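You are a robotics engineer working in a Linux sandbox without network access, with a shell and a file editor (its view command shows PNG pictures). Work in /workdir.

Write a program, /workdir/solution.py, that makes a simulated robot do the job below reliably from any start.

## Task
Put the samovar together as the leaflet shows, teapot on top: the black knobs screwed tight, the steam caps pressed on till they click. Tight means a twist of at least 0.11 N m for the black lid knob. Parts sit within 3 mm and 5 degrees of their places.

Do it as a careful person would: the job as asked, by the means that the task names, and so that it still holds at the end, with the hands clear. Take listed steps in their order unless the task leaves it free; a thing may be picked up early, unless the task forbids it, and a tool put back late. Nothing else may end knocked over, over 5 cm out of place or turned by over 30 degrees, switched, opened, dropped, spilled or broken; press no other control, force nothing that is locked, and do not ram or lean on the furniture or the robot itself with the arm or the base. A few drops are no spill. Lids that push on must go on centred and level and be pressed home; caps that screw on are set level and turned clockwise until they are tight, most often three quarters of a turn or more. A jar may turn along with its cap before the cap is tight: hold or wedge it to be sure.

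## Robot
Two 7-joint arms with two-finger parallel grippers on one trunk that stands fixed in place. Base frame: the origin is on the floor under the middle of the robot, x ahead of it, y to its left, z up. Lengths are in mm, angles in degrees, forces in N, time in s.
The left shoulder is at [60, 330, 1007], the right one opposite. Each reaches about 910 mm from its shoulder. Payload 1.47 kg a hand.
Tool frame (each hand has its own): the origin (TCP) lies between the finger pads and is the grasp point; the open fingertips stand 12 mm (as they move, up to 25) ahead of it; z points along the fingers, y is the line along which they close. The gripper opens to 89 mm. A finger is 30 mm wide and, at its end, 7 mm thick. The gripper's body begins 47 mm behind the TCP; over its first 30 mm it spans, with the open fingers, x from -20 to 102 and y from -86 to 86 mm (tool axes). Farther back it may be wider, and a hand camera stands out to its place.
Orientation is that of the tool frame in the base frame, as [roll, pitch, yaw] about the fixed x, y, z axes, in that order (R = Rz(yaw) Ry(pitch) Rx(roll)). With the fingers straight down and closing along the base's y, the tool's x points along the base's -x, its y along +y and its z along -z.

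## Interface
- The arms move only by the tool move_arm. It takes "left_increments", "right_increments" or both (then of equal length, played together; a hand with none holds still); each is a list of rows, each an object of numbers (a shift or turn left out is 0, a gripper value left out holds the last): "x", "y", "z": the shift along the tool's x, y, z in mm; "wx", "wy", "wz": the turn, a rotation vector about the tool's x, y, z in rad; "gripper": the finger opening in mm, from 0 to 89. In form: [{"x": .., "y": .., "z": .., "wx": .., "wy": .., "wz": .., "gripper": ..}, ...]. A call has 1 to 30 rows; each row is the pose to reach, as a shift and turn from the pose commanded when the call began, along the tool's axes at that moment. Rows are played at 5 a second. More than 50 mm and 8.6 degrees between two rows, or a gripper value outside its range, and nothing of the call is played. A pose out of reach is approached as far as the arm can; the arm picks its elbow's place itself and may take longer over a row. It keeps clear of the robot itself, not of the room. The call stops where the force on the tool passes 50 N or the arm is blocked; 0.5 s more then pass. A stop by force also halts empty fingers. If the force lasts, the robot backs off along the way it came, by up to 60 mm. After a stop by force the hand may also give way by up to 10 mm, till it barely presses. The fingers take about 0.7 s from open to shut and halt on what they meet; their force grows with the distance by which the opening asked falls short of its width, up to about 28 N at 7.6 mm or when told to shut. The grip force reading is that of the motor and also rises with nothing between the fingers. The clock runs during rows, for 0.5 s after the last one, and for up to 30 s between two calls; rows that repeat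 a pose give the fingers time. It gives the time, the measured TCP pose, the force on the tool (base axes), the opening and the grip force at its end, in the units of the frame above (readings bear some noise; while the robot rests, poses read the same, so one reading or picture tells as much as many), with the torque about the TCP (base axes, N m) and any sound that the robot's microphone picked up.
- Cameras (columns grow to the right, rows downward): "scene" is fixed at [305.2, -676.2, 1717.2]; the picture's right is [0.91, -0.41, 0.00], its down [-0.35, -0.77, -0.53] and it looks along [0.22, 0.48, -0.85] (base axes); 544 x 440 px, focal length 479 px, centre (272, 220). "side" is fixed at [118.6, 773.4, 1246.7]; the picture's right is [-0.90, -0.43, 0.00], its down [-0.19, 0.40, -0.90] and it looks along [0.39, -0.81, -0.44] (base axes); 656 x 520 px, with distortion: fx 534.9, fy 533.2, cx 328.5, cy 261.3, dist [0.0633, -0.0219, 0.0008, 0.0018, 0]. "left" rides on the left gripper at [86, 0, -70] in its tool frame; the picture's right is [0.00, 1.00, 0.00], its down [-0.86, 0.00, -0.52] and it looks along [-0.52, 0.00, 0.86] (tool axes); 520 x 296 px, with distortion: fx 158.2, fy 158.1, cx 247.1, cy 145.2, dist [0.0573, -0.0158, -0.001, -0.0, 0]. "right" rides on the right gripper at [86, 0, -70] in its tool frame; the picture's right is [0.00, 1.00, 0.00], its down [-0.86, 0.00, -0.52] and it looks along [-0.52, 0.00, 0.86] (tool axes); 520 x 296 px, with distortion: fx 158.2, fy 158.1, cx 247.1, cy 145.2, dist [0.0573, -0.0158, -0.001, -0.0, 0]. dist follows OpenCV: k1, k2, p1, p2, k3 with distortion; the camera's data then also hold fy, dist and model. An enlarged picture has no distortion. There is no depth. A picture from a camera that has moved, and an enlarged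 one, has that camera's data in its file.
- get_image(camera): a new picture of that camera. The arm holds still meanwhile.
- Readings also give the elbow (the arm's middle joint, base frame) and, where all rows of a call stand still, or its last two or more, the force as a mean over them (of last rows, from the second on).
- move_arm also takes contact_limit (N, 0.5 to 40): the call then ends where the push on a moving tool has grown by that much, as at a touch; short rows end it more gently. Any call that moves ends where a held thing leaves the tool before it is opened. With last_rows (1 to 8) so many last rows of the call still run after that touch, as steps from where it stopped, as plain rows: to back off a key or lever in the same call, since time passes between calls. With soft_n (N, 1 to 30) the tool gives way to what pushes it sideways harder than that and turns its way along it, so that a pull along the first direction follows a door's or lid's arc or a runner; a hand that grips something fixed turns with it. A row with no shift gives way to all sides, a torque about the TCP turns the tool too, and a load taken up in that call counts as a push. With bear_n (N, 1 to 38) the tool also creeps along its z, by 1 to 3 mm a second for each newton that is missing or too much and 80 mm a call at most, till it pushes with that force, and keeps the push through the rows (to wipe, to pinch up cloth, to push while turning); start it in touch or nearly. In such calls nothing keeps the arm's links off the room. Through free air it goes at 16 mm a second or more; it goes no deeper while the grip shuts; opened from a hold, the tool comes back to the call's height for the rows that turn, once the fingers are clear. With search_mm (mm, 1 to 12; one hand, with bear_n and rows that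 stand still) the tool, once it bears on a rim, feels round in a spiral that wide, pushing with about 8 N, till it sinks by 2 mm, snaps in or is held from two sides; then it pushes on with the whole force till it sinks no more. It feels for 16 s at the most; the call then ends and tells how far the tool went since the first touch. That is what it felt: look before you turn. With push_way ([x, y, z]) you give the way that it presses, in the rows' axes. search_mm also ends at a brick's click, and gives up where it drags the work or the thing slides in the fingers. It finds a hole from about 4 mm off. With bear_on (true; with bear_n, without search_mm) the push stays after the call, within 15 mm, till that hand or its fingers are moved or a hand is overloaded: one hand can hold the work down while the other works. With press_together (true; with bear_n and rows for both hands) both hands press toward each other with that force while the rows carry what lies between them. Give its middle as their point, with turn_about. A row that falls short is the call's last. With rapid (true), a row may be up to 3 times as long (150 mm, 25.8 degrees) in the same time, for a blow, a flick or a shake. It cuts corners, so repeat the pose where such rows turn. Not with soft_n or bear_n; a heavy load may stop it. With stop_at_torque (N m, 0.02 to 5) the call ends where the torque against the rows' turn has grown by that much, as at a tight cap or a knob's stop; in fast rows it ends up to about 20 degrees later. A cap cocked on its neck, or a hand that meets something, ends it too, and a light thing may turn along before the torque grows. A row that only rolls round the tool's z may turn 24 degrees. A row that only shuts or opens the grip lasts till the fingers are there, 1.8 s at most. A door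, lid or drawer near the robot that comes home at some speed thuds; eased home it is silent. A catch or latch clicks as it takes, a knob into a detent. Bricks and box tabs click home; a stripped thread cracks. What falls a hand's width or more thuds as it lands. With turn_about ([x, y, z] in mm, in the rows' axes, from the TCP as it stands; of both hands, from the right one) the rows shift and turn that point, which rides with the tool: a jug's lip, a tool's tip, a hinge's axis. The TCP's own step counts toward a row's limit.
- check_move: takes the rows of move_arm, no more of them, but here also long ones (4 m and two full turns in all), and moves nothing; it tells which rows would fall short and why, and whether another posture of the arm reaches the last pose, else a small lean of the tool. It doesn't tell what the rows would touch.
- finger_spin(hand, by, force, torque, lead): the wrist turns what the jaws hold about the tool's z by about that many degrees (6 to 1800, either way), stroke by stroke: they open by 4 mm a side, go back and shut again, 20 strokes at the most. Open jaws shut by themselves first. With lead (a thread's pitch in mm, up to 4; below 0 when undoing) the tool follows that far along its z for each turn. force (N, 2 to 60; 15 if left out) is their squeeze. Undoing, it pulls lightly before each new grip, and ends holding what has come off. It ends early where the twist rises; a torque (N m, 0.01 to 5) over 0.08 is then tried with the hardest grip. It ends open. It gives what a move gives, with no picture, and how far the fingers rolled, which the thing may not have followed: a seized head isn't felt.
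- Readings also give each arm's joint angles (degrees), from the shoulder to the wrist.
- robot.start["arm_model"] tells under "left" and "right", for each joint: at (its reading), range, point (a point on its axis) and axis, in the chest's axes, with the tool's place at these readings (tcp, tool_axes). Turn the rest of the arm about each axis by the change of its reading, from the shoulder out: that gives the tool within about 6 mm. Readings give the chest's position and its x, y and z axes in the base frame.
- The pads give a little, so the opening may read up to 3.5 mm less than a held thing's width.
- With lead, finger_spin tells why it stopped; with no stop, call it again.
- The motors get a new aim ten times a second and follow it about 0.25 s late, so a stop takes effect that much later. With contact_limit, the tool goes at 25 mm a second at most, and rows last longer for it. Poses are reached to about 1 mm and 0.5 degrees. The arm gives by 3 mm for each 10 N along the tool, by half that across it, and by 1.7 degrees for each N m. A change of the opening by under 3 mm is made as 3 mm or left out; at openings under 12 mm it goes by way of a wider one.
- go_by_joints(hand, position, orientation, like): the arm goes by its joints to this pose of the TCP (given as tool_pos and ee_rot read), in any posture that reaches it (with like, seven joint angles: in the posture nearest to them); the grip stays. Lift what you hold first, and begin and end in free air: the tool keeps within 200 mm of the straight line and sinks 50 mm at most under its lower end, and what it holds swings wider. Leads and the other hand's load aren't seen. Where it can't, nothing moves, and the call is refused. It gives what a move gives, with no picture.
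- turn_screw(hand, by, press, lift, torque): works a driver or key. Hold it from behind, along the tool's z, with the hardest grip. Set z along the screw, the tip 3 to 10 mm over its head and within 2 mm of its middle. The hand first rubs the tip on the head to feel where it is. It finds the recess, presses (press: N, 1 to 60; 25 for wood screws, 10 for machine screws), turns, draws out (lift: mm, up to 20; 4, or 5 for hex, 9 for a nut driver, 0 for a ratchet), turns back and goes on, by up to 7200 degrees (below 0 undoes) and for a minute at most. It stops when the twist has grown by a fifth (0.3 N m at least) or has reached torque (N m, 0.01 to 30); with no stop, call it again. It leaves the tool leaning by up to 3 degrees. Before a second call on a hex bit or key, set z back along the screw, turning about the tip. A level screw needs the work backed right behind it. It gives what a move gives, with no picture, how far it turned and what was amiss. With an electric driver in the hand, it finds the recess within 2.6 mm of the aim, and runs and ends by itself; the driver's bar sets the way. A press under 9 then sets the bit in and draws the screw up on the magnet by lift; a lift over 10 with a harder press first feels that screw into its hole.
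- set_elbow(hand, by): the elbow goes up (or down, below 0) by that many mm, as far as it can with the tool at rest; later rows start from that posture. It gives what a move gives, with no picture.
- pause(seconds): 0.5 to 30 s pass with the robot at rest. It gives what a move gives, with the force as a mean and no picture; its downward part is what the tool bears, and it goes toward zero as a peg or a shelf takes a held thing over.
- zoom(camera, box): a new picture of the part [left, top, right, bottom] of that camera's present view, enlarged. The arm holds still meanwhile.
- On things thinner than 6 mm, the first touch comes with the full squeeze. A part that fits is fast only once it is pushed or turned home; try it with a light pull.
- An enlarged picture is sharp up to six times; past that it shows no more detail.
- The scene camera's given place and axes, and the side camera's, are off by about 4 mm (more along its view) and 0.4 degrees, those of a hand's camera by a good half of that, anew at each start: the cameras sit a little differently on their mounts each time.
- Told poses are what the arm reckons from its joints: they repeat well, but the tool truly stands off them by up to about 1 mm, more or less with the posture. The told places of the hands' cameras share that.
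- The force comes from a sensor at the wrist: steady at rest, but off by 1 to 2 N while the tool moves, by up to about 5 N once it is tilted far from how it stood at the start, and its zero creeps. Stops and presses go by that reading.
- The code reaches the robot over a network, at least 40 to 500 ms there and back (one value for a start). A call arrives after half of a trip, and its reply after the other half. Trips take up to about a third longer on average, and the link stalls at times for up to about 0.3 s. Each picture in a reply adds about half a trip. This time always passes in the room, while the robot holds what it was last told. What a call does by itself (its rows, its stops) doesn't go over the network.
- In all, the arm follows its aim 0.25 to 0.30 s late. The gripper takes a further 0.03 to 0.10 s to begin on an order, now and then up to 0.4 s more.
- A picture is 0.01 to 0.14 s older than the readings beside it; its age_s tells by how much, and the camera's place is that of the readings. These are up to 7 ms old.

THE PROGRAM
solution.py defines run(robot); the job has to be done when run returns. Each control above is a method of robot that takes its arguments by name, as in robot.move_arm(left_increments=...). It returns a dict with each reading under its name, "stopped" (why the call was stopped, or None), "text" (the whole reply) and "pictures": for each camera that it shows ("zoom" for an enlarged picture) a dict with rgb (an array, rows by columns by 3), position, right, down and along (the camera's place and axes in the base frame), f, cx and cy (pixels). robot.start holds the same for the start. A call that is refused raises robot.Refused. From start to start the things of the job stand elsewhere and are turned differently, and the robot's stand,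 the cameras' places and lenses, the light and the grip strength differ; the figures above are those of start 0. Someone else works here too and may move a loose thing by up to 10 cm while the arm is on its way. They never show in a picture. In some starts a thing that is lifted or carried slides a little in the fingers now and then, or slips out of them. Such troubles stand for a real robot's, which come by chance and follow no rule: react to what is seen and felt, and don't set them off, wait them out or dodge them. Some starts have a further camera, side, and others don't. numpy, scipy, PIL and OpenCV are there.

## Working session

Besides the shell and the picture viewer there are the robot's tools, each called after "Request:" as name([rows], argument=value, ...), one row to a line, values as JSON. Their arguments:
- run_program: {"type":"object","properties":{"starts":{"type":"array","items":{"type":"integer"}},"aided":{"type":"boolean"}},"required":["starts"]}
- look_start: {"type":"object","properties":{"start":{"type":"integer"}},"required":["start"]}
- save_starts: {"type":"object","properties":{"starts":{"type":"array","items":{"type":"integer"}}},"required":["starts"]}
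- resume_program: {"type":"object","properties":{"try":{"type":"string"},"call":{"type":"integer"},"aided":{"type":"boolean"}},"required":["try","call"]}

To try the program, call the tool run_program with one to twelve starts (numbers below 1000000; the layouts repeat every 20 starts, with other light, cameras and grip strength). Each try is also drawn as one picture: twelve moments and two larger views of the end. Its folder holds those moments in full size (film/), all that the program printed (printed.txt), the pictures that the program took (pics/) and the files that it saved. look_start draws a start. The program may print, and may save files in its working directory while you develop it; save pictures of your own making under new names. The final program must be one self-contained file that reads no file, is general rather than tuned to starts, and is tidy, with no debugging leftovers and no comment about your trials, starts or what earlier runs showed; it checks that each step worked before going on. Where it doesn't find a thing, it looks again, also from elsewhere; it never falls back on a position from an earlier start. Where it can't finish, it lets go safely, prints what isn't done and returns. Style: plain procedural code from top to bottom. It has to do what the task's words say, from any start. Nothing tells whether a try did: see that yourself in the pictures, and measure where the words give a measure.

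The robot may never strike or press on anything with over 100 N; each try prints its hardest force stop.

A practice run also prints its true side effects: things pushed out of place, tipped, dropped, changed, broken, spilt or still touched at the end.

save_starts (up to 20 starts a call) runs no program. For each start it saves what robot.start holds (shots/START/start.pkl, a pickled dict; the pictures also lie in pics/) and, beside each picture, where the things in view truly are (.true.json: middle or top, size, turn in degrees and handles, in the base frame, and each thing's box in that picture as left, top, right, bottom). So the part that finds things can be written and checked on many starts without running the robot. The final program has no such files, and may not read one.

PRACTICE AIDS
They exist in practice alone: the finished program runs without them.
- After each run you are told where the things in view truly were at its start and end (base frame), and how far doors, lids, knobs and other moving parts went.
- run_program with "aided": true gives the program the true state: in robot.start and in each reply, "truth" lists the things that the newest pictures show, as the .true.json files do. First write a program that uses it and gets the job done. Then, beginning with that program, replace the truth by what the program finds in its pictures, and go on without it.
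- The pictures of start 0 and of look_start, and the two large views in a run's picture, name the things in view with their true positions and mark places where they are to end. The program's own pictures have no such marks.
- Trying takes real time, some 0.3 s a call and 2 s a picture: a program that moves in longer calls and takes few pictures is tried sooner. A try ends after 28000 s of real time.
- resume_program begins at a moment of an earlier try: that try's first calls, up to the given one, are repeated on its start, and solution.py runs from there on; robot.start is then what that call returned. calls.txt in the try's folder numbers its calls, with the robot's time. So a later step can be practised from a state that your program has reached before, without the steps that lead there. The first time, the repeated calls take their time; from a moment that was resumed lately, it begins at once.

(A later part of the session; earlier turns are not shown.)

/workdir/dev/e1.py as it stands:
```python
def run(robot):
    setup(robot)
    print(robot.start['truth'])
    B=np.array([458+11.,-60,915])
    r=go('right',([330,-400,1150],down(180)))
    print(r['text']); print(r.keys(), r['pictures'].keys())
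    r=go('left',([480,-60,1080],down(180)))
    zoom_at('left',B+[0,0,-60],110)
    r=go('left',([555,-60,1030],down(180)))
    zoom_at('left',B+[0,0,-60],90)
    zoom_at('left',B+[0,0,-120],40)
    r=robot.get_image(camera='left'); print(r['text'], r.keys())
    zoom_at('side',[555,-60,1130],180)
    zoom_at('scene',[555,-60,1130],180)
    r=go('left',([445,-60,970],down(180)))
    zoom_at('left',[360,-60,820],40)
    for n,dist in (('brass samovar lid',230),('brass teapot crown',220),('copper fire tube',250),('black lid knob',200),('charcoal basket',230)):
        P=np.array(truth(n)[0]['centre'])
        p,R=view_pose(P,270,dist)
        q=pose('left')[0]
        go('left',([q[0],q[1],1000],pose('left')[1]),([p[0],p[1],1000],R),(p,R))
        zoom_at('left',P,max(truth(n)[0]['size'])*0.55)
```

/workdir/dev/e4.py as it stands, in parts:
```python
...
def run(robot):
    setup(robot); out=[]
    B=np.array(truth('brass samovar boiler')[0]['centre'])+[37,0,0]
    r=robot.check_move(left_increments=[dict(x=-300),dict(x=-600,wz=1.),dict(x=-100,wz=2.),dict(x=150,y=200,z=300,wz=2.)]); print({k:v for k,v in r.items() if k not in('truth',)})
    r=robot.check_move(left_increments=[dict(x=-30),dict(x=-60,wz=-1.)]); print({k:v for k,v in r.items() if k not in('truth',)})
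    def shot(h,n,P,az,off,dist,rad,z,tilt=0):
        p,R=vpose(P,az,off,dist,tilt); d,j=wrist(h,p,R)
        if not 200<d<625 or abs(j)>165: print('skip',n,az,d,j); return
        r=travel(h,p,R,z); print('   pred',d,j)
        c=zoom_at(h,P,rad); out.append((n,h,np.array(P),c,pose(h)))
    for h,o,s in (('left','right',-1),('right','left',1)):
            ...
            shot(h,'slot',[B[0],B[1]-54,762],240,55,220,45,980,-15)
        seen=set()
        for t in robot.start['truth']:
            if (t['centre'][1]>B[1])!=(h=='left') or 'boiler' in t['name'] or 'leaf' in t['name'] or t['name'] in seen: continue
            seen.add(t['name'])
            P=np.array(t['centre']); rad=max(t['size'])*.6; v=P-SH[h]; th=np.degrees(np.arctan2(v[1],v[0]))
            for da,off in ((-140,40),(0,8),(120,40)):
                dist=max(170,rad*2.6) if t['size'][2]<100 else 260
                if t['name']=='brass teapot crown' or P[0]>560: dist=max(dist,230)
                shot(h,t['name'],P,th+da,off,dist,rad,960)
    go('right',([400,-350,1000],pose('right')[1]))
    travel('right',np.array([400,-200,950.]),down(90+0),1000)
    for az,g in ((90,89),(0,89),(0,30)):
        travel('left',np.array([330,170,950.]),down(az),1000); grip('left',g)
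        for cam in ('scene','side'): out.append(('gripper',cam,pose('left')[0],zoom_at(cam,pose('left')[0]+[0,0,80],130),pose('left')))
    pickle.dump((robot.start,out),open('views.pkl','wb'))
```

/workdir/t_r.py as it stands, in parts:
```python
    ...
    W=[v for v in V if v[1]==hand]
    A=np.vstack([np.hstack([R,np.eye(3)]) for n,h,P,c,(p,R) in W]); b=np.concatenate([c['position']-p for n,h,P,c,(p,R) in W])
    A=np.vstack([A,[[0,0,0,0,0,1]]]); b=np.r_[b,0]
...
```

```bash
cd /workdir; cat > dev/a_geo.py <<'EOF'
import cv2
import numpy as np
from scipy import ndimage
from scipy.optimize import least_squares
from scipy.spatial.transform import Rotation


# ---------------------------------------------------------------- poses (4 x 4, mm, degrees)

def shift(x=0.0, y=0.0, z=0.0):
    pose = np.eye(4)
    pose[:3, 3] = x, y, z
    return pose


def turn(x=0.0, y=0.0, z=0.0):
    pose = np.eye(4)
    pose[:3, :3] = Rotation.from_rotvec([x, y, z], degrees=True).as_matrix()
    return pose


def inverse(pose):
    return np.linalg.inv(pose)


def place(pose, points):
    return np.asarray(points, float) @ pose[:3, :3].T + pose[:3, 3]


def moved(pose, step):
    """The pose shifted by step[:3] and turned about its own origin by step[3:], in the outer axes."""
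    result = turn(*step[3:]) @ pose
    result[:3, 3] = pose[:3, 3] + step[:3]
    return result


def difference(start, end):
    """The step that takes start to end."""
    rotation = Rotation.from_matrix(end[:3, :3] @ start[:3, :3].T).as_rotvec(degrees=True)
    return np.r_[end[:3, 3] - start[:3, 3], rotation]


def wrap(angle, period=360.0):
    return (angle + period / 2) % period - period / 2


def bearing(vector):
    return np.degrees(np.arctan2(vector[1], vector[0]))


def lean(pose):
    return np.degrees(np.arccos(np.clip(pose[2, 2], -1, 1)))


def length(vector):
    return float(np.linalg.norm(vector))


# ---------------------------------------------------------------- solids

GRID = 5


def solid(outline, depth, at, colour):
    """An anticlockwise outline, spun about z (depth None) or drawn out along z over depth."""
    outline = np.array(outline, float)
    corner = outline.min(0) - 1
    size = np.ceil((outline.max(0) + 1 - corner) * GRID).astype(int)
    filled = np.zeros(size[::-1], np.uint8)
    cv2.fillPoly(filled, [np.round(((outline - corner) * GRID - 0.5) * 16).astype(np.int32)], 1, shift=4)
    return {"outline": outline, "depth": depth, "at": np.eye(4) if at is None else at,
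            "colour": colour, "corner": corner, "filled": filled > 0}


def lathe(colour, outline, at=None):
    return solid(outline, None, at, colour)


def prism(colour, outline, low, high, at=None):
    return solid(outline, (low, high), at, colour)


def block(colour, x, y, z, at=None):
    return prism(colour, [(x[0], y[0]), (x[1], y[0]), (x[1], y[1]), (x[0], y[1])], *z, at)


def rods(colour, path, radius):
    result = []
    for start, end in zip(np.array(path[:-1], float), np.array(path[1:], float)):
        span = length(end - start)
        at = shift(*start) @ turn(z=bearing(end - start)) @ turn(y=np.degrees(np.arccos((end - start)[2] / span)))
        result.append(lathe(colour, [(0, 0), (radius, 0), (radius, span), (0, span)], at))
        result[-1]["open ends"] = True
    return result


def posed(solids, pose):
    return [dict(item, at=pose @ item["at"]) for item in solids]


def inside(item, points):
    """Which of the points, given in the solid's own frame, lie in it."""
    if item["depth"] is None:
        first, second, within = np.hypot(points[..., 0], points[..., 1]), points[..., 2], True
    else:
        first, second = points[..., 0], points[..., 1]
        within = (points[..., 2] > item["depth"][0]) & (points[..., 2] < item["depth"][1])
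    rows, columns = item["filled"].shape
    column = np.clip((first - item["corner"][0]) * GRID, 0, columns - 1).astype(int)
    row = np.clip((second - item["corner"][1]) * GRID, 0, rows - 1).astype(int)
    return item["filled"][row, column] & within


def bounds(item):
    low, high = item["outline"].min(0), item["outline"].max(0)
    if item["depth"] is None:
        return np.array([-high[0], -high[0], low[1]]), np.array([high[0], high[0], high[1]])
    return np.r_[low, item["depth"][0]], np.r_[high, item["depth"][1]]


def hidden(solids, points, eye):
    """Which points the solids hide from the eye."""
    result = np.zeros(len(points), bool)
    for item in solids:
        back = inverse(item["at"])
        start = place(back, points)
        way = place(back, eye) - start
        span = np.linalg.norm(way, axis=1)
        way = way / span[:, None] + 1e-9
        low, high = bounds(item)
        enter = np.minimum((low - start) / way, (high - start) / way).max(1).clip(0.7)
        leave = np.minimum(np.maximum((low - start) / way, (high - start) / way).min(1), span)
        rays = np.flatnonzero((leave > enter) & ~result)
        if len(rays):
            steps = np.linspace(0, 1, int((leave - enter)[rays].max() / 0.8) + 2)
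            along = enter[rays, None] + (leave - enter)[rays, None] * steps
            result[rays] = inside(item, start[rays, None] + along[..., None] * way[rays, None]).any(1)
    return result


def stretch(start, end, spacing):
    count = max(1, int(round(length(end - start) / spacing)))
    return start + (end - start) * ((np.arange(count) + 0.5) / count)[:, None]


def ring(radius, height, spacing):
    angles = np.linspace(0, 2 * np.pi, max(8, int(2 * np.pi * radius / spacing)), endpoint=False)
    return np.column_stack([radius * np.cos(angles), radius * np.sin(angles), np.full(len(angles), height)])


def outward(outline):
    sides = np.roll(outline, -1, axis=0) - outline
    return np.column_stack([sides[:, 1], -sides[:, 0]]) / np.linalg.norm(sides, axis=1)[:, None]


def lathe_edges(item, eye, spacing):
    outline, normals = item["outline"], outward(item["outline"])
    for index, (radius, height) in enumerate(outline):
        before, after = normals[index - 1], normals[index]
        if radius > 0 and not item.get("open ends"):
            points = ring(radius, height, spacing)
            radial = points * [1, 1, 0] / radius
            first, second = radial * before[0] + [0, 0, before[1]], radial * after[0] + [0, 0, after[1]]
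            facing = [((eye - points) * normal).sum(1) > 0 for normal in (first, second)]
            keep = (facing[0] | facing[1]) if before @ after < 0.82 else (facing[0] ^ facing[1])
            yield points[keep], np.cross([0, 0, 1], radial)[keep], (first + second)[keep]
        next_radius, next_height = outline[(index + 1) % len(outline)]
        if after[0] > 0.05:
            cosine = (radius - after[1] * (eye[2] - height) / after[0]) / max(length(eye[:2]), 1e-6)
            for side in (1, -1) if abs(cosine) < 1 else ():
                angle = np.arctan2(eye[1], eye[0]) + side * np.arccos(cosine)
                radial = np.array([np.cos(angle), np.sin(angle), 0])
                start, end = radial * radius + [0, 0, height], radial * next_radius + [0, 0, next_height]
                yield stretch(start, end, spacing), end - start, radial * after[0] + [0, 0, after[1]]


def prism_edges(item, spacing):
    outline, normals = item["outline"], outward(item["outline"])
    for index, corner in enumerate(outline):
        start, end = np.r_[corner, item["depth"][0]], np.r_[corner, item["depth"][1]]
        yield stretch(start, end, spacing), end - start, np.r_[normals[index - 1] + normals[index], 0]
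        for height, side in zip(item["depth"], (-1, 1)):
            start, end = np.r_[corner, height], np.r_[outline[(index + 1) % len(outline)], height]
            yield stretch(start, end, spacing), end - start, np.r_[normals[index], side]


def visible_edges(solids, eye, spacing, screens=()):
    """Points on the edges and outlines that the eye sees, and the edges' directions there."""
    points, ways, lifted = [], [], []
    for item in solids:
        spun = item["depth"] is None
        own_eye = place(inverse(item["at"]), eye)
        for spots, way, out in lathe_edges(item, own_eye, spacing) if spun else prism_edges(item, spacing):
            out = out / np.linalg.norm(out, axis=-1, keepdims=True)
            way = way / np.linalg.norm(way, axis=-1, keepdims=True)
            points.append(place(item["at"], spots))
            lifted.append(place(item["at"], spots + 0.4 * out))
            ways.append(np.broadcast_to(way, spots.shape) @ item["at"][:3, :3].T)
    points, ways, lifted = np.vstack(points), np.vstack(ways), np.vstack(lifted)
    seen = ~hidden(list(solids) + list(screens), lifted, eye)
    return points[seen], ways[seen]


def surface(solids, spacing):
    """Points spread over the solids' surfaces."""
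    points = []
    for item in solids:
        outline = item["outline"]
        rim = np.vstack([outline] + [stretch(a, b, spacing) for a, b in zip(outline, np.roll(outline, -1, axis=0))])
        if item["depth"] is None:
            spots = [ring(radius, height, spacing) for radius, height in rim if radius > 0]
        else:
            low, high = item["depth"]
            heights = np.linspace(low, high, int((high - low) / spacing) + 2)
            spots = [np.column_stack([rim, np.full(len(rim), height)]) for height in heights]
        points.append(place(item["at"], np.vstack(spots)))
    return np.vstack(points)
EOF
cat > dev/b_parts.py <<'EOF'


# ---------------------------------------------------------------- the parts; z = 0 is where each stands

ALONG_X = turn(y=90)
UPRIGHT_XZ = turn(x=90)

BOILER_BODY = [lathe("brass", [(0, 36), (40, 36), (28, 48), (28, 58), (48, 65), (62, 79), (70, 99), (71.5, 120),
                               (70, 145), (63, 171), (65, 172), (65, 175), (60, 175), (60, 171), (67, 145),
                               (67, 99), (59, 81), (46, 70), (26, 70), (26, 84), (23, 84), (23, 68), (0, 68)])]
TAP_AT = shift(-110, 0, 0)
TAP = [lathe("brass", [(0, 67), (9, 67), (12, 71), (12, 101), (7.5, 101), (7.5, 75), (0, 75)], TAP_AT),
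       *rods("brass", [(-68, 0, 88), (-99, 0, 88)], 6.5),
       *rods("brass", [(-121, 0, 88), (-134, 0, 87), (-140, 0, 80), (-141, 0, 62)], 4.8)]
PLINTH = [block("brass", (-54, 54), (-54, 54), (33.5, 36)),
          block("brass", (-54, 54), (-54, 54), (9, 11.5)),
          block("brass", (-52, -26), (-52, 52), (11.5, 33.5)),
          block("brass", (26, 52), (-52, 52), (11.5, 33.5)),
          block("brass", (-26, 26), (-52, 52), (31.5, 33.5))]
HANDLES = [item for side in (1, -1) for item in rods("brown", [(-21, side * 90, 156), (21, side * 90, 156)], 7)]
BOILER = BOILER_BODY + TAP + PLINTH + HANDLES

STUDS = [shift(0, 48, 0), shift(0, -48, 0)]
VENTS = [shift(48, 0, 0), shift(-48, 0, 0)]

SHAPES = {
    "plug": [lathe("brass", [(0, 0), (6, 0), (7, 1.5), (7, 24), (11, 24), (11, 26.5), (5, 29), (0, 29)]),
             prism("black", [(-5, 28), (5, 28), (17, 39), (18, 50), (9, 58), (-9, 58), (-18, 50), (-17, 39)],
                   -5.5, 5.5, UPRIGHT_XZ)],
    "pan": [block("black", (-64, 19), (-24, 24), (0, 2)),
            block("black", (-64, 19), (-24, -22), (2, 17)),
            block("black", (-64, 19), (22, 24), (2, 17)),
            block("black", (-64, -62), (-22, 22), (2, 17)),
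            block("brass", (19, 22), (-30, 30), (0, 19)),
            *rods("brass", [(22, 0, 9.5), (42, 0, 9.5)], 3.5),
            lathe("black", [(0, 42), (5, 42), (8.5, 47), (8.5, 59), (5.5, 64), (0, 64)], shift(z=9.5) @ ALONG_X)],
    "tube": [lathe("copper", [(21, 0), (22, 0), (22, 145), (21, 145)])],
    "basket": [lathe("black", [(0, 0), (17, 0), (18.5, 2), (18.5, 102), (21.5, 102), (21.5, 112), (16.5, 112),
                               (16.5, 3), (0, 3)])],
    "lid": [lathe("brass", [(57, 0), (59.5, 0), (59.5, 5), (66, 5), (66, 7), (48, 9.5), (26.5, 11), (26, 30),
                            (22.7, 30), (22.7, 8), (57, 5)]),
            *[lathe("steel", [(0, 9), (3, 9), (3, 18.5), (2, 20), (0, 20)], at) for at in STUDS],
            *[lathe("brass", [(0, 9), (4, 9), (4, 16.5), (2.8, 18.5), (0, 18.5)], at) for at in VENTS]],
    "knob": [lathe("black", [(0, 0), (7, 0), (7, 11), (11.5, 14), (11.5, 24), (8, 27), (0, 27)])],
    "cap": [lathe("copper", [(0, 0), (8, 0), (8, 11.5), (4, 15), (0, 15)])],
    "crown": [lathe("brass", [(22.7, 0), (25.5, 0), (25.5, 27), (35, 33), (42.5, 50), (39, 50), (32, 38), (31, 33),
                              (22.7, 33)])],
    "teapot": [lathe("green", [(0, 0), (29, 0), (29, 6), (39, 17), (42.5, 30), (39, 43), (27.5, 53), (27.5, 63),
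                               (25, 63), (25, 52), (36, 42), (39, 30), (26, 5), (0, 5)]),
               *rods("green", [(38, 0, 24), (54, 0, 30), (62, 0, 45), (70, 0, 56)], 5),
               *rods("green", [(-31, 0, 50), (-52, 0, 55), (-63, 0, 46), (-59, 0, 31), (-40, 0, 21)], 4)],
    "strainer": [lathe("steel", [(0, 0), (20, 0), (23, 4), (23, 34), (26.5, 34), (26.5, 44), (21.7, 44), (21.7, 4),
                                 (0, 2)])],
    "teapot lid": [lathe("green", [(0, 0), (20, 0), (20.5, 6), (26.5, 6), (26.5, 8), (18, 11), (5, 13), (0, 13)]),
                   lathe("black", [(0, 13), (5, 13), (8, 17), (8, 26), (4.5, 30), (0, 30)])],
}
EOF
cat > dev/c_fit.py <<'EOF'


# ---------------------------------------------------------------- fitting shapes to pictures

def project(view, points):
    """Pixel places (column, row) of points, and their depths."""
    local = place(inverse(view["camera"]), points)
    depth = local[..., 2]
    x, y = local[..., 0] / np.maximum(depth, 1), local[..., 1] / np.maximum(depth, 1)
    if view.get("dist") is not None:
        k1, k2, p1, p2, _ = view["dist"]
        square = np.minimum(x * x + y * y, 4)
        radial = 1 + k1 * square + k2 * square ** 2
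        x, y = (x * radial + 2 * p1 * x * y + p2 * (square + 2 * x * x),
                y * radial + p1 * (square + 2 * y * y) + 2 * p2 * x * y)
    return np.stack([view["cx"] + view["f"] * x, view["cy"] + view.get("fy", view["f"]) * y], -1) - 0.5, depth


def in_picture(view, pixels, margin=0):
    rows, columns = view["rgb"].shape[:2]
    return ((pixels >= margin) & (pixels <= np.array([columns, rows]) - 1 - margin)).all(-1)


def sample(image, pixels):
    flat = pixels.reshape(-1, 2).astype(np.float32)
    flat = np.vstack([flat, np.zeros((-len(flat) % 512, 2), np.float32)]).reshape(-1, 512, 2)
    values = cv2.remap(image, flat, None, cv2.INTER_LINEAR)
    return values.reshape(-1, *image.shape[2:])[:pixels[..., 0].size].reshape(pixels.shape[:-1] + image.shape[2:])


def slopes(view):
    """The picture's colour slopes along its columns and rows, in units of its grain."""
    if "slopes" not in view:
        image = cv2.GaussianBlur(np.sqrt(view["rgb"].astype(np.float32) + 8), (0, 0), 1.0)
        both = cv2.Sobel(image, cv2.CV_32F, 1, 0), cv2.Sobel(image, cv2.CV_32F, 0, 1)
        grain = max(float(np.percentile(np.linalg.norm(both[0], axis=2), 40)), 0.12)
        view["slopes"] = both[0] / grain, both[1] / grain
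    return view["slopes"]


def edge_strength(view, pixels, normals):
    """How clearly (0 to 1) an edge with the given normal runs through each pixel."""
    by_column, by_row = (sample(image, pixels) for image in slopes(view))
    across = np.linalg.norm(by_column * normals[..., :1] + by_row * normals[..., 1:], axis=-1)
    along = np.linalg.norm(by_row * normals[..., :1] - by_column * normals[..., 1:], axis=-1)
    return np.maximum(across - along, 0)


def edges_in_view(view, solids, pose, screens=(), spacing=5.0):
    """The visible edge points of solids at a pose (own frame), with their pixels and picture normals."""
    back = inverse(pose)
    eye = place(back, view["camera"][:3, 3])
    middle = solids[0]["at"][:3, 3] + [0, 0, bounds(solids[0])[1][2]]
    points, ways = visible_edges(solids, eye, spacing * length(eye - middle) / view["f"], posed(screens, back))
    pixels, depth = project(view, place(pose, points))
    way = project(view, place(pose, points + 0.2 * ways))[0] - pixels
    size = np.linalg.norm(way, axis=1)
    keep = (depth > 20) & (size > 0.04 * view["f"] / np.maximum(depth, 20)) & in_picture(view, pixels, 3)
    keep &= place(pose, points)[:, 2] > -1e9
    return points[keep], pixels[keep], (way[:, ::-1] * [1, -1])[keep] / size[keep, None]


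def match_edges(view, pixels, normals, reach):
    """For each expected edge pixel, the offset along its normal of the edge in the picture, and a weight."""
    offsets = np.arange(-reach, reach + 0.25, 0.5)
    spots = pixels[:, None] + offsets[:, None] * normals[:, None]
    along = normals[:, None, ::-1] * [1, -1]
    strength = sum(edge_strength(view, spots + step * along, normals[:, None]) for step in (-1.5, 0, 1.5)) / 3
    middle = strength[:, 1:-1]
    peaks = (middle >= strength[:, :-2]) & (middle > strength[:, 2:])
    merit = peaks * middle / (middle + 4) * np.exp(-(offsets[1:-1] / reach) ** 2)
    best, each = merit.argmax(1) + 1, np.arange(len(pixels))
    before, top, after = strength[each, best - 1], strength[each, best], strength[each, best + 1]
    fine = (0.25 * (before - after) / np.minimum(before - 2 * top + after, -1e-6)).clip(-0.25, 0.25)
    return offsets[best] + fine, (merit.max(1) > 0) * top ** 2 / (top ** 2 + 9)


def best_slide(view, pixels, normals, reach):
    """The slide in the picture, up to reach pixels, that lays the expected edges on real ones; and its merit."""
    if "edge maps" not in view:
        rows, columns = view["rgb"].shape[:2]
        grid = np.stack(np.meshgrid(np.arange(columns), np.arange(rows)), -1)
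        maps = [edge_strength(view, grid, np.array([np.cos(angle), np.sin(angle)], np.float32))
                for angle in np.arange(8) * np.pi / 8]
        view["edge maps"] = [cv2.GaussianBlur(each ** 2 / (each ** 2 + 16), (0, 0), 1.2) for each in maps]
    reach = int(reach) + 1
    maps = [np.pad(each, reach) for each in view["edge maps"]]
    kinds = np.round(np.arctan2(normals[:, 1], normals[:, 0]) / (np.pi / 8)).astype(int) % 8
    total = np.zeros((2 * reach + 1, 2 * reach + 1), np.float32)
    for kind, (column, row) in zip(kinds, np.round(pixels).astype(int)):
        total += maps[kind][row:row + 2 * reach + 1, column:column + 2 * reach + 1]
    row, column = np.unravel_index(total.argmax(), total.shape)
    return np.array([column, row]) - reach, total.max() / max(len(pixels), 30)


def slide_pose(view, pose, points, slide, freedom):
    """The pose, shifted within its freedom so that the points slide so far in the picture."""
    middle = place(pose, points.mean(0))
    effect = (project(view, middle + np.diag(freedom[:3]) * 0.01)[0] - project(view, middle)[0]).T * 100
    step = np.linalg.solve(effect.T @ effect + np.eye(3) * 0.1, effect.T @ slide) * freedom[:3]
    return moved(pose, np.r_[step, 0, 0, 0])


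def fit(views, solids, pose, freedom, screens=(), search=0.0):
    """Lay solids on their edges in the views. freedom: how far each of x, y, z and the turns about them
    may be off; search: how far (mm) to look round first. Gives the pose and the share of edges found."""
    freedom = np.array(freedom, float)
    if search:
        points, pixels, normals = edges_in_view(views[0], solids, pose, screens)
        if len(points) < 12:
            return pose, 0.0
        depth = project(views[0], place(pose, points.mean(0)))[1]
        slide = best_slide(views[0], pixels, normals, search * views[0]["f"] / depth)[0]
        pose = slide_pose(views[0], pose, points, slide, freedom)
    start, share = pose, 0.0
    for reach in (7, 5, 3.5, 2.5, 2.5):
        effects, offsets, weights = [], [], []
        for view in views:
            points, pixels, normals = edges_in_view(view, solids, pose, screens)
            if len(points) < 12:
                continue
            offset, weight = match_edges(view, pixels, normals, reach)
            nudged = [project(view, place(moved(pose, step * 0.01), points))[0] for step in np.eye(6)]
            effects.append(np.column_stack([((each - pixels) * normals).sum(1) * 100 for each in nudged]) * freedom)
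            offsets.append(offset)
            weights.append(weight)
        if not effects:
            return pose, 0.0
        effect, offset, weight = np.vstack(effects), np.concatenate(offsets), np.concatenate(weights)
        so_far = difference(start, pose) / np.maximum(freedom, 1e-9) * (freedom > 0)
        step = np.zeros(6)
        for _ in range(6):
            trust = weight / (1 + ((offset - effect @ step) / (0.3 * reach)) ** 2) ** 2 / 4
            step = np.linalg.solve(effect.T @ (effect * trust[:, None]) + np.eye(6), effect.T @ (offset * trust) - so_far)
        pose = moved(pose, step * freedom)
        share = float((weight * (abs(offset - effect @ step) < 1.3)).mean())
    return pose, share
EOF
cat > dev/tools.py <<'EOF'
import pickle, glob, json, time, sys
from PIL import Image, ImageDraw
np.set_printoptions(precision=2, suppress=True, linewidth=170)
def as_view(c):
    v=dict(c); T=np.eye(4); T[:3,:3]=np.column_stack([c['right'],c['down'],c['along']]); T[:3,3]=c['position']; v['camera']=T; return v
def overlay(view,items,scale=2,label='',gamma=.7):
    im=(255*(view['rgb']/255.)**gamma).astype(np.uint8)
    I=Image.fromarray(im).resize((int(im.shape[1]*scale),int(im.shape[0]*scale)),Image.BICUBIC); D=ImageDraw.Draw(I)
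    for it in items:
        solids,pose=it[:2]; scr=it[2] if len(it)>2 else ()
        pts,px,n=edges_in_view(view,solids,pose,scr)
        if not len(pts): continue
        o,w=match_edges(view,px,n,2.5)
        for p,oo,ww in zip((px+.5)*scale,o,w):
            D.ellipse([p[0]-.8,p[1]-.8,p[0]+.8,p[1]+.8],fill=(0,255,0) if abs(oo)<1.3 and ww>.5 else (255,0,0))
    D.text((3,2),label,fill=(255,255,0))
    return I
def sheet(ims,out='/workdir/pics/m.png',W=2000):
    x=y=h=0; pos=[]
    for i in ims:
        if x+i.width>W: x=0;y+=h;h=0
        pos.append((x,y)); x+=i.width+2; h=max(h,i.height+2)
    M=Image.new('RGB',(min(W,max(p[0]+i.width for p,i in zip(pos,ims))),y+h))
    for i,p in zip(ims,pos): M.paste(i,p)
    M.save(out)
NAMES={'ash pan':'pan','samovar tap plug':'plug','copper fire tube':'tube','charcoal basket':'basket','brass samovar lid':'lid','brass teapot crown':'crown','green teapot':'teapot','tea strainer':'strainer','green teapot lid':'teapot lid','black lid knob':'knob','copper steam cap':'cap','brass samovar boiler':'boiler','samovar leaflet':'leaflet'}
EOF
cat > dev/load.py <<'EOF'
import glob as _g
for _f in sorted(_g.glob('/workdir/dev/[a-y]_*.py'))+['/workdir/dev/tools.py']:
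    exec(compile(open(_f).read(),_f,'exec'),globals())
EOF
cat > t_fit.py <<'EOF'
exec(open('dev/load.py').read())
st,V=pickle.load(open('runs/007_start2/views.pkl','rb'))
ims=[]
for n,h,P,c,(p,R) in V:
    if n not in ('brass samovar boiler','tap','slot'): continue
    v=as_view(c); t=time.time()
    T,s=fit([v],BOILER,shift(495,40,740),[5,5,5,0,0,2],search=6)
    print(n,h,T[:3,3],bearing(T[:3,0]),s,time.time()-t)
    ims.append(overlay(v,[(BOILER,T)],1.9,n))
sheet([ims[i] for i in (0,1,6,-3,-2,-1)])
EOF
python3 t_fit.py
```

```text
brass samovar boiler left [494.15  41.94 741.19] -0.050100163873594665 0.45683236473650174 0.6071076393127441
brass samovar boiler left [493.66  41.73 741.03] 0.1694182539272946 0.5196089938115467 0.4924027919769287
brass samovar boiler left [494.18  39.82 741.5 ] -0.44357611007846043 0.5221021026116092 0.45604896545410156
brass samovar boiler left [495.04  39.94 741.88] 0.05021102028790865 0.4818762611153098 0.37819552421569824
brass samovar boiler left [495.73  41.18 741.63] 0.5676719870466115 0.5181722783184363 0.43376708030700684
brass samovar boiler left [495.43  41.68 740.74] -0.3807457327450671 0.5193772684010636 0.43447351455688477
tap left [495.77  39.79 742.91] -0.05068544348491006 0.5921897628751901 0.7351672649383545
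brass samovar boiler right [499.41  40.78 739.48] -0.03625072999442695 0.4127848171177904 0.46987104415893555
brass samovar boiler right [496.81  44.46 740.11] 0.20275186912089924 0.5677282497972244 0.3566896915435791
brass samovar boiler right [493.78  43.99 739.93] -0.6643466837493035 0.5555670146812999 0.4281153678894043
brass samovar boiler right [490.89  41.69 739.91] 0.007130907560573893 0.5383297320374812 0.362468957901001
brass samovar boiler right [493.2   38.78 740.17] 0.2669380099672495 0.5608786584390065 0.4127185344696045
brass samovar boiler right [496.72  37.88 739.99] 0.09067965274691359 0.5667409613155485 0.34819531440734863
tap right [492.88  45.76 742.34] 0.18046073589888123 0.5180460904949533 0.8435773849487305
slot right [494.09  35.94 740.77] 0.39084658838891795 0.5627498925473015 0.4022693634033203
slot right [491.96  36.32 740.92] -0.023912168953775154 0.5739165909444817 0.4347856044769287
```

View /workdir/pics/m.png

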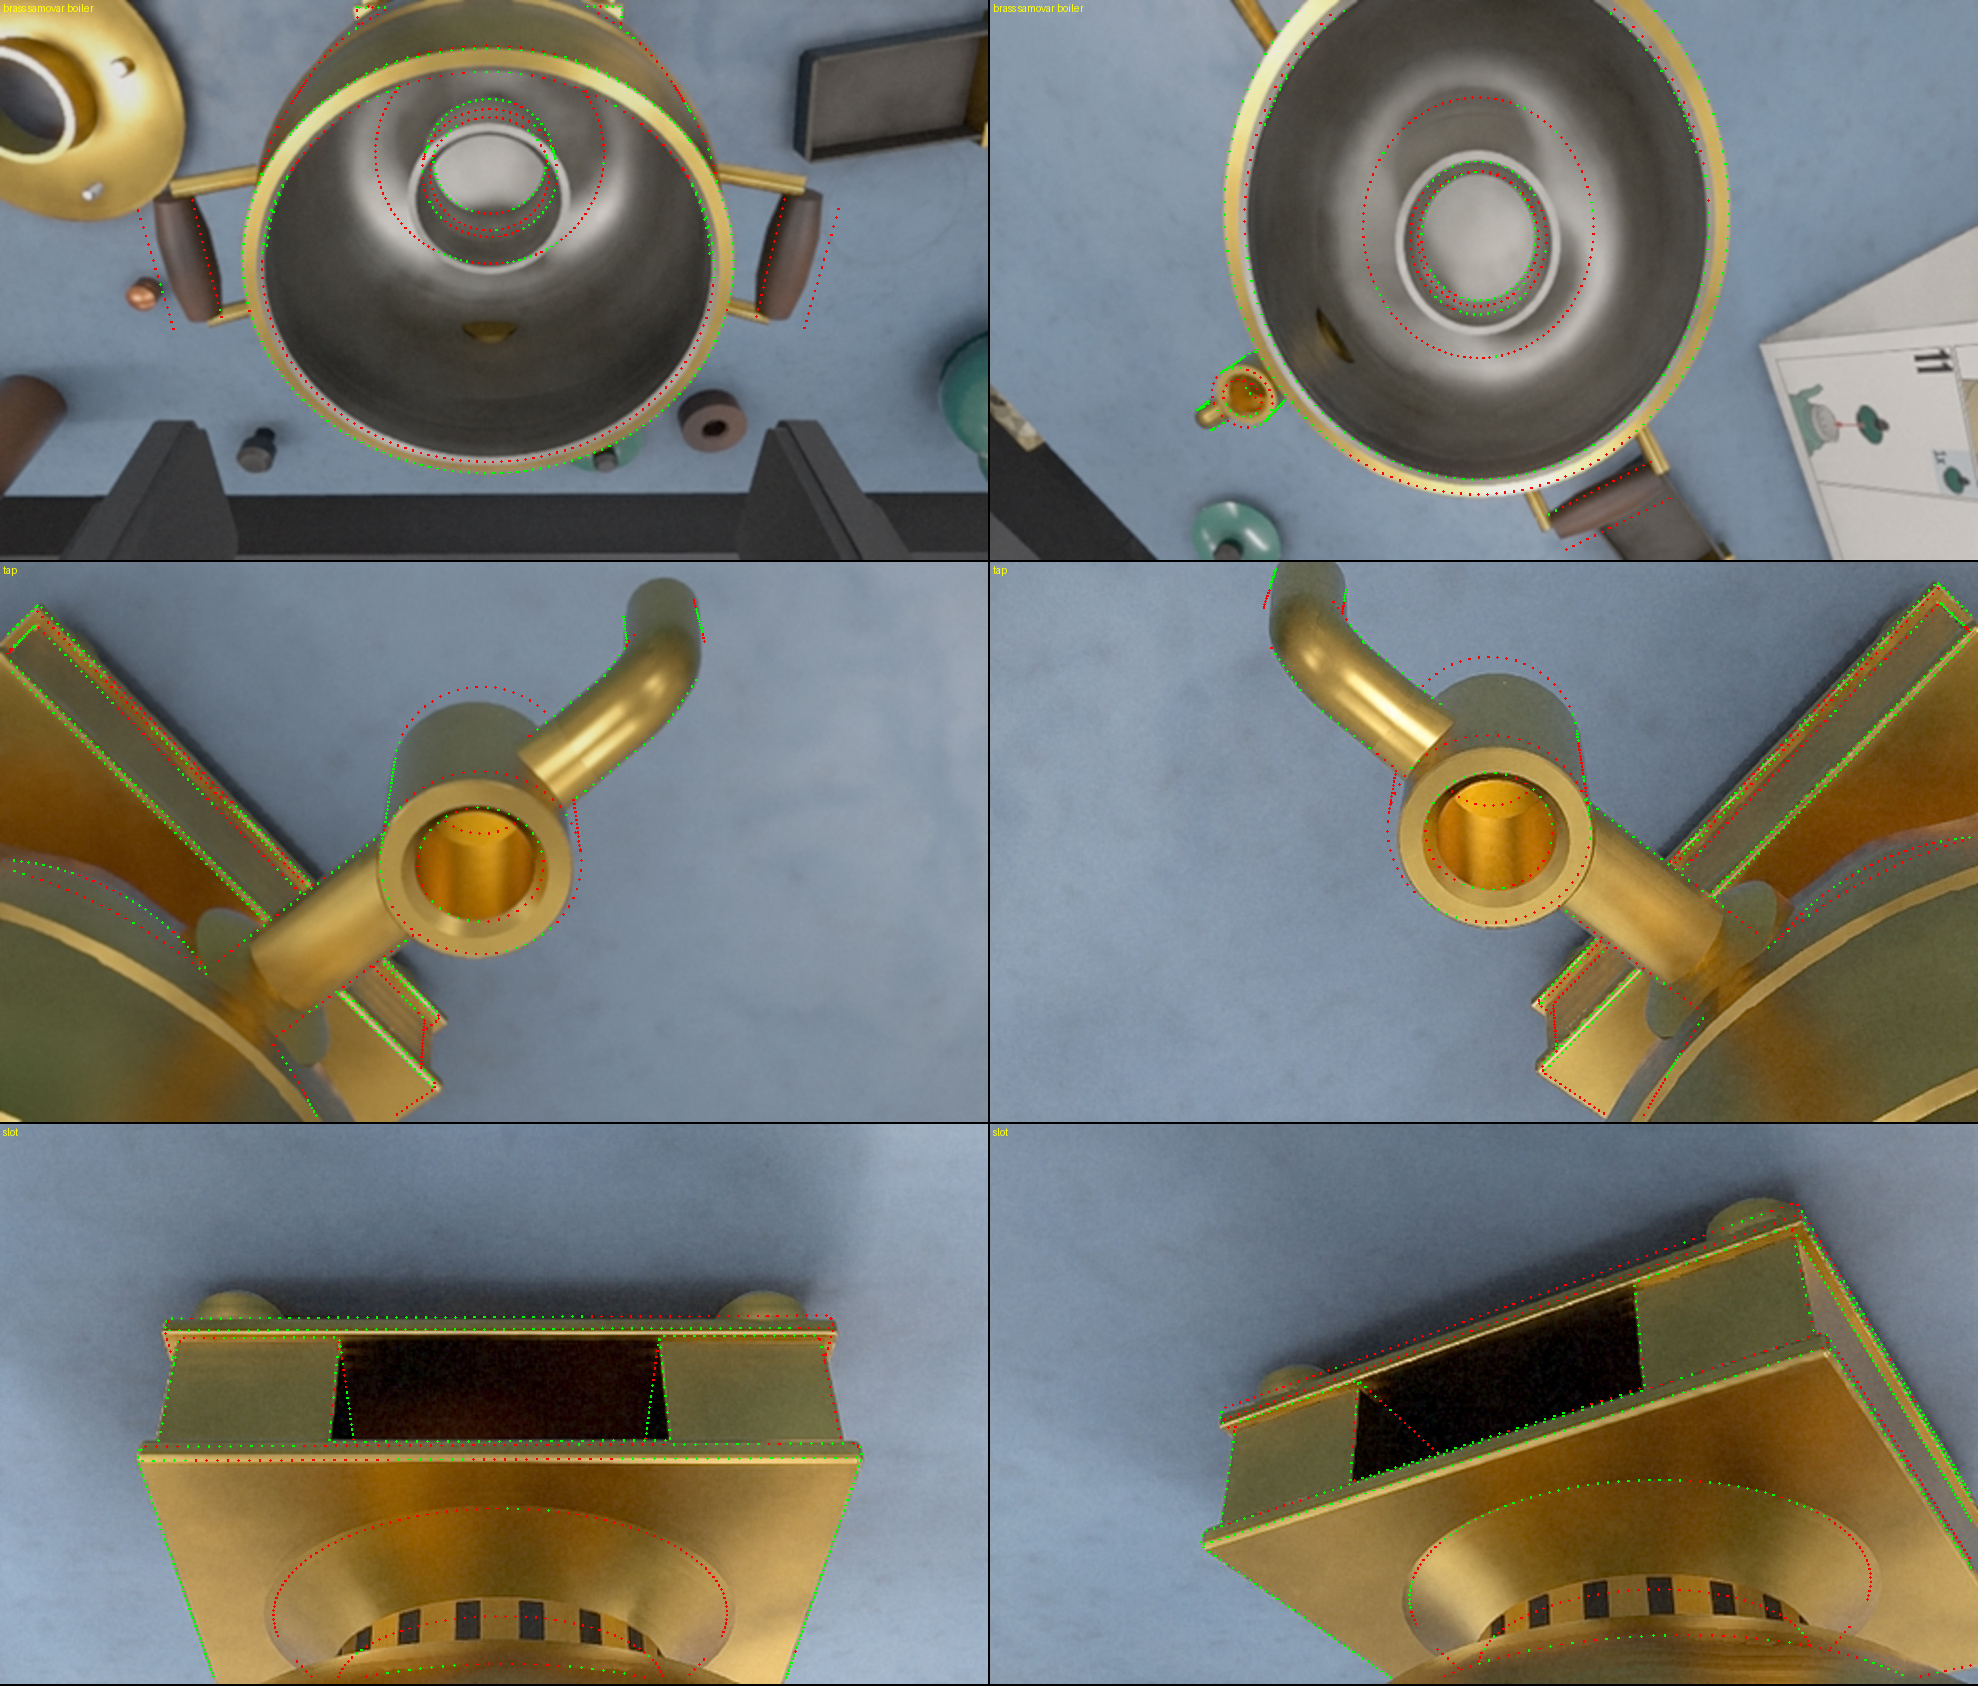

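```bash
cd /workdir; python3 - <<'EOF'
s=open('dev/c_fit.py').read()
i=s.index('def fit(views')
s=s[:i]+'''def adjust(views, solids, poses_of, freedom, screens=(), reaches=(7, 5, 3.5, 2.5, 2.5)):
    """Find the values for which poses_of(values), one pose of the solids for each view, lays them on their
    edges. freedom: how far from zero each value is likely to be. Gives the values and the share of edges found."""
    freedom = np.array(freedom, float)
    nudges = np.diag(freedom)[freedom > 0]
    scaled, share = np.zeros(len(nudges)), 0.0
    for reach in reaches:
        poses = poses_of(scaled @ nudges)
        nudged = [poses_of(scaled @ nudges + 0.01 * nudge) for nudge in nudges]
        effects, offsets, weights = [], [], []
        for index, view in enumerate(views):
            points, pixels, normals = edges_in_view(view, solids, poses[index], screens)
            if len(points) < 12:
                continue
            offset, weight = match_edges(view, pixels, normals, reach)
            slides = np.array([project(view, place(each[index], points))[0] - pixels for each in nudged])
            effects.append((slides * normals).sum(2).T * 100)
            offsets.append(offset)
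            weights.append(weight)
        if not effects:
            return scaled @ nudges, 0.0
        effect, offset, weight = np.vstack(effects), np.concatenate(offsets), np.concatenate(weights)
        step = np.zeros(len(nudges))
        for _ in range(6):
            trust = weight / (1 + ((offset - effect @ step) / (0.3 * reach)) ** 2) ** 2 / 4
            step = np.linalg.solve(effect.T @ (effect * trust[:, None]) + np.eye(len(step)),
                                   effect.T @ (offset * trust) - scaled)
        scaled = scaled + step
        share = float((weight * (abs(offset - effect @ step) < 1.3)).mean())
    return scaled @ nudges, share


def fit(view, solids, pose, freedom, screens=(), search=0.0):
    """Lay solids on their edges in a picture. freedom: how far x, y, z and the turns about them may be off;
    search: how far (mm) to look round first. Gives the pose and the share of edges found."""
    if search:
        points, pixels, normals = edges_in_view(view, solids, pose, screens)
        if len(points) < 12:
            return pose, 0.0
        depth = project(view, place(pose, points.mean(0)))[1]
        slide = best_slide(view, pixels, normals, search * view["f"] / depth)[0]
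        pose = slide_pose(view, pose, points, slide, np.array(freedom, float))
    step, share = adjust([view], solids, lambda values: [moved(pose, values)], freedom, screens)
    return moved(pose, step), share


def fit_mount(views, boiler, screens=()):
    """From views of the boiler from several sides: how the camera really sits on its mount, and the boiler."""
    cameras = [view["camera"] for view in views]
    found = [fit(view, BOILER, boiler, (5, 5, 2, 0, 0, 1), screens, search=12)[0] for view in views]

    def poses_of(values):
        mount, pose = moved(np.eye(4), values[:6]), moved(boiler, np.r_[values[6:9], 0, 0, values[9]])
        return [camera @ inverse(camera @ mount) @ shift(*slack) @ pose
                for camera, slack in zip(cameras, values[10:].reshape(-1, 3))]

    freedom = np.r_[[2.5] * 3, [0.25] * 3, 20, 20, 5, 3, [0.3] * (3 * len(views))]
    rough = np.zeros(len(freedom))
    marks = [(0, 0, 175), (-110, 0, 100), (0, 0, 100)]

    def misses(values):
        poses = poses_of(np.r_[values * freedom[:10], rough[10:]])
        pixels = [project(view, place(pose, marks))[0] - project(view, place(seen, marks))[0]
                  for view, pose, seen in zip(views, poses, found)]
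        return np.r_[np.ravel(pixels) / 2, values]

    rough[:10] = least_squares(misses, np.zeros(10), loss="soft_l1").x * freedom[:10]
    step, share = adjust(views, BOILER, lambda values: poses_of(rough + values), freedom, screens)
    values = rough + step
    return moved(np.eye(4), values[:6]), moved(boiler, np.r_[values[6:9], 0, 0, values[9]]), share, values
'''
s=s.replace("    keep &= place(pose, points)[:, 2] > -1e9\n","")
open('dev/c_fit.py','w').write(s)
EOF
cat >> dev/tools.py <<'EOF'
def rzmap(views,poses,solids,rr,zz,ppm=8,screens=()):
    """edge response of circles (r, z), over the views"""
    r=np.arange(rr[0],rr[1],1/ppm*2); z=np.arange(zz[1],zz[0],-1/ppm*2)
    R,Z=np.meshgrid(r,z); tot=np.zeros(R.shape); cnt=np.zeros(R.shape)
    for v,T in zip(views,poses):
        for a in np.linspace(0,2*np.pi,40,endpoint=False):
            P=np.stack([R*np.cos(a),R*np.sin(a),Z],-1); px=project(v,place(T,P))[0]
            w=project(v,place(T,P+[-np.sin(a)*.2,np.cos(a)*.2,0]))[0]-px; n=w[...,::-1]*[1,-1]/np.linalg.norm(w,axis=-1,keepdims=True)
            s=edge_strength(v,px,n); ok=in_picture(v,px,2)
            tot+=ok*s/(s+12); cnt+=ok
    M=tot/np.maximum(cnt,cnt.max()*.5)
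    pk=(M==ndimage.maximum_filter(M,7))&(M>M.max()*.45)
    peaks=sorted([(round(M[i,j],2),round(R[i,j],2),round(Z[i,j],2)) for i,j in zip(*np.nonzero(pk))],reverse=True)[:12]
    im=cv2.applyColorMap((255*M/M.max()).astype(np.uint8),cv2.COLORMAP_INFERNO)[...,::-1]
    I=Image.fromarray(cv2.resize(im,None,fx=2,fy=2)); D=ImageDraw.Draw(I,'RGBA')
    for a in range(int(rr[0])//10*10,int(rr[1]),10): x=(a-rr[0])*ppm; D.line([x,0,x,I.height],fill=(255,255,255,40)); D.text((x+1,I.height-12),str(a))
    for a in range(int(zz[0])//10*10,int(zz[1]),10): y=(zz[1]-a)*ppm; D.line([0,y,I.width,y],fill=(255,255,255,40)); D.text((1,y),str(a))
    for s in solids:
        if s['depth'] is None and np.allclose(s['at'][:2,3],0) and s['at'][2,2]>.99:
            D.polygon([((a-rr[0])*ppm+1,(zz[1]-b)*ppm+1) for a,b in s['outline']],outline=(0,255,255,160))
    return I,[tuple(map(float,p)) for p in peaks]
EOF
sed -i 's/(26, 70), (26, 84), (23, 84), (23, 68), (0, 68)/(26, 70), (26, 108), (23, 108), (23, 68), (0, 68)/' dev/b_parts.py
cat > t_fit.py <<'EOF'
exec(open('dev/load.py').read())
st,V=pickle.load(open('runs/007_start2/views.pkl','rb'))
ims=[]; AV=[];AP=[]; mounts={}
for hand in ('left','right'):
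    vs=[as_view(c) for n,h,P,c,_ in V if h==hand and n in ('brass samovar boiler',)]
    M,B,s,val=fit_mount(vs,shift(495,40,740)); print(hand,val,s,B[:3,3]); mounts[hand]=M,B
    for v,sl in zip(vs,val[10:].reshape(-1,3)): v['camera']=v['camera']@M; AV.append(v); AP.append(shift(*sl)@B)
pickle.dump(mounts,open('pics/mounts.pkl','wb'))
I,pk=rzmap(AV,AP,BOILER,(15,80),(60,185),7); print(pk); ims.append(I)
vs=[as_view(c) for n,h,P,c,_ in V if n in ('tap',)]; ps=[]
for v,h in zip(vs,('left','right')):
    v['camera']=v['camera']@mounts[h][0]
    T,s=fit(v,TAP[:1],mounts[h][1],(3,3,3,0,0,0),search=3); print(T[:3,3]-mounts[h][1][:3,3]); ps.append(T@TAP_AT)
I,pk=rzmap(vs,ps,posed(TAP[:1],inverse(TAP_AT)),(3,16),(65,108),20); print(pk); ims.append(I)
sheet(ims)
EOF
python3 t_fit.py
```

```text
left [ 0.62 -0.65 -0.02  0.02  0.09  0.12 -0.34  1.05  1.16 -0.11  0.12 -0.03 -0.2   0.01  0.09  0.06  0.03 -0.17  0.01 -0.08  0.03  0.12 -0.01  0.02  0.05 -0.07  0.07 -0.03] 0.5486990352293183 [494.66  41.05 741.16]
right [ 0.39  2.28  1.22 -0.21 -0.23  0.06 -0.08  1.25  0.63 -0.06  0.   -0.23 -0.09 -0.11  0.11 -0.02  0.07 -0.1   0.   -0.2   0.1  -0.03  0.14  0.05  0.13  0.09  0.08  0.01] 0.6158904811619612 [494.92  41.25 740.63]
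[(0.82, 25.86, 109.57), (0.79, 60.43, 172.14), (0.72, 65.0, 175.0), (0.67, 61.29, 175.29), (0.67, 28.43, 109.86), (0.67, 28.43, 106.14), (0.63, 63.86, 167.86), (0.57, 57.29, 182.14), (0.56, 63.0, 163.86), (0.54, 69.0, 163.29), (0.54, 22.71, 68.14), (0.53, 67.0, 169.29)]
[ 2.17  0.2  -2.21]
[ 2.38 -0.5  -2.61]
[(0.74, 7.4, 99.7), (0.72, 11.9, 100.9), (0.71, 9.0, 101.7), (0.68, 7.9, 98.3), (0.54, 9.9, 105.7), (0.53, 10.2, 105.1), (0.47, 9.8, 94.4), (0.42, 10.9, 97.5), (0.41, 7.0, 96.1), (0.41, 3.2, 87.4), (0.41, 3.0, 87.8), (0.4, 4.0, 89.1)]
```

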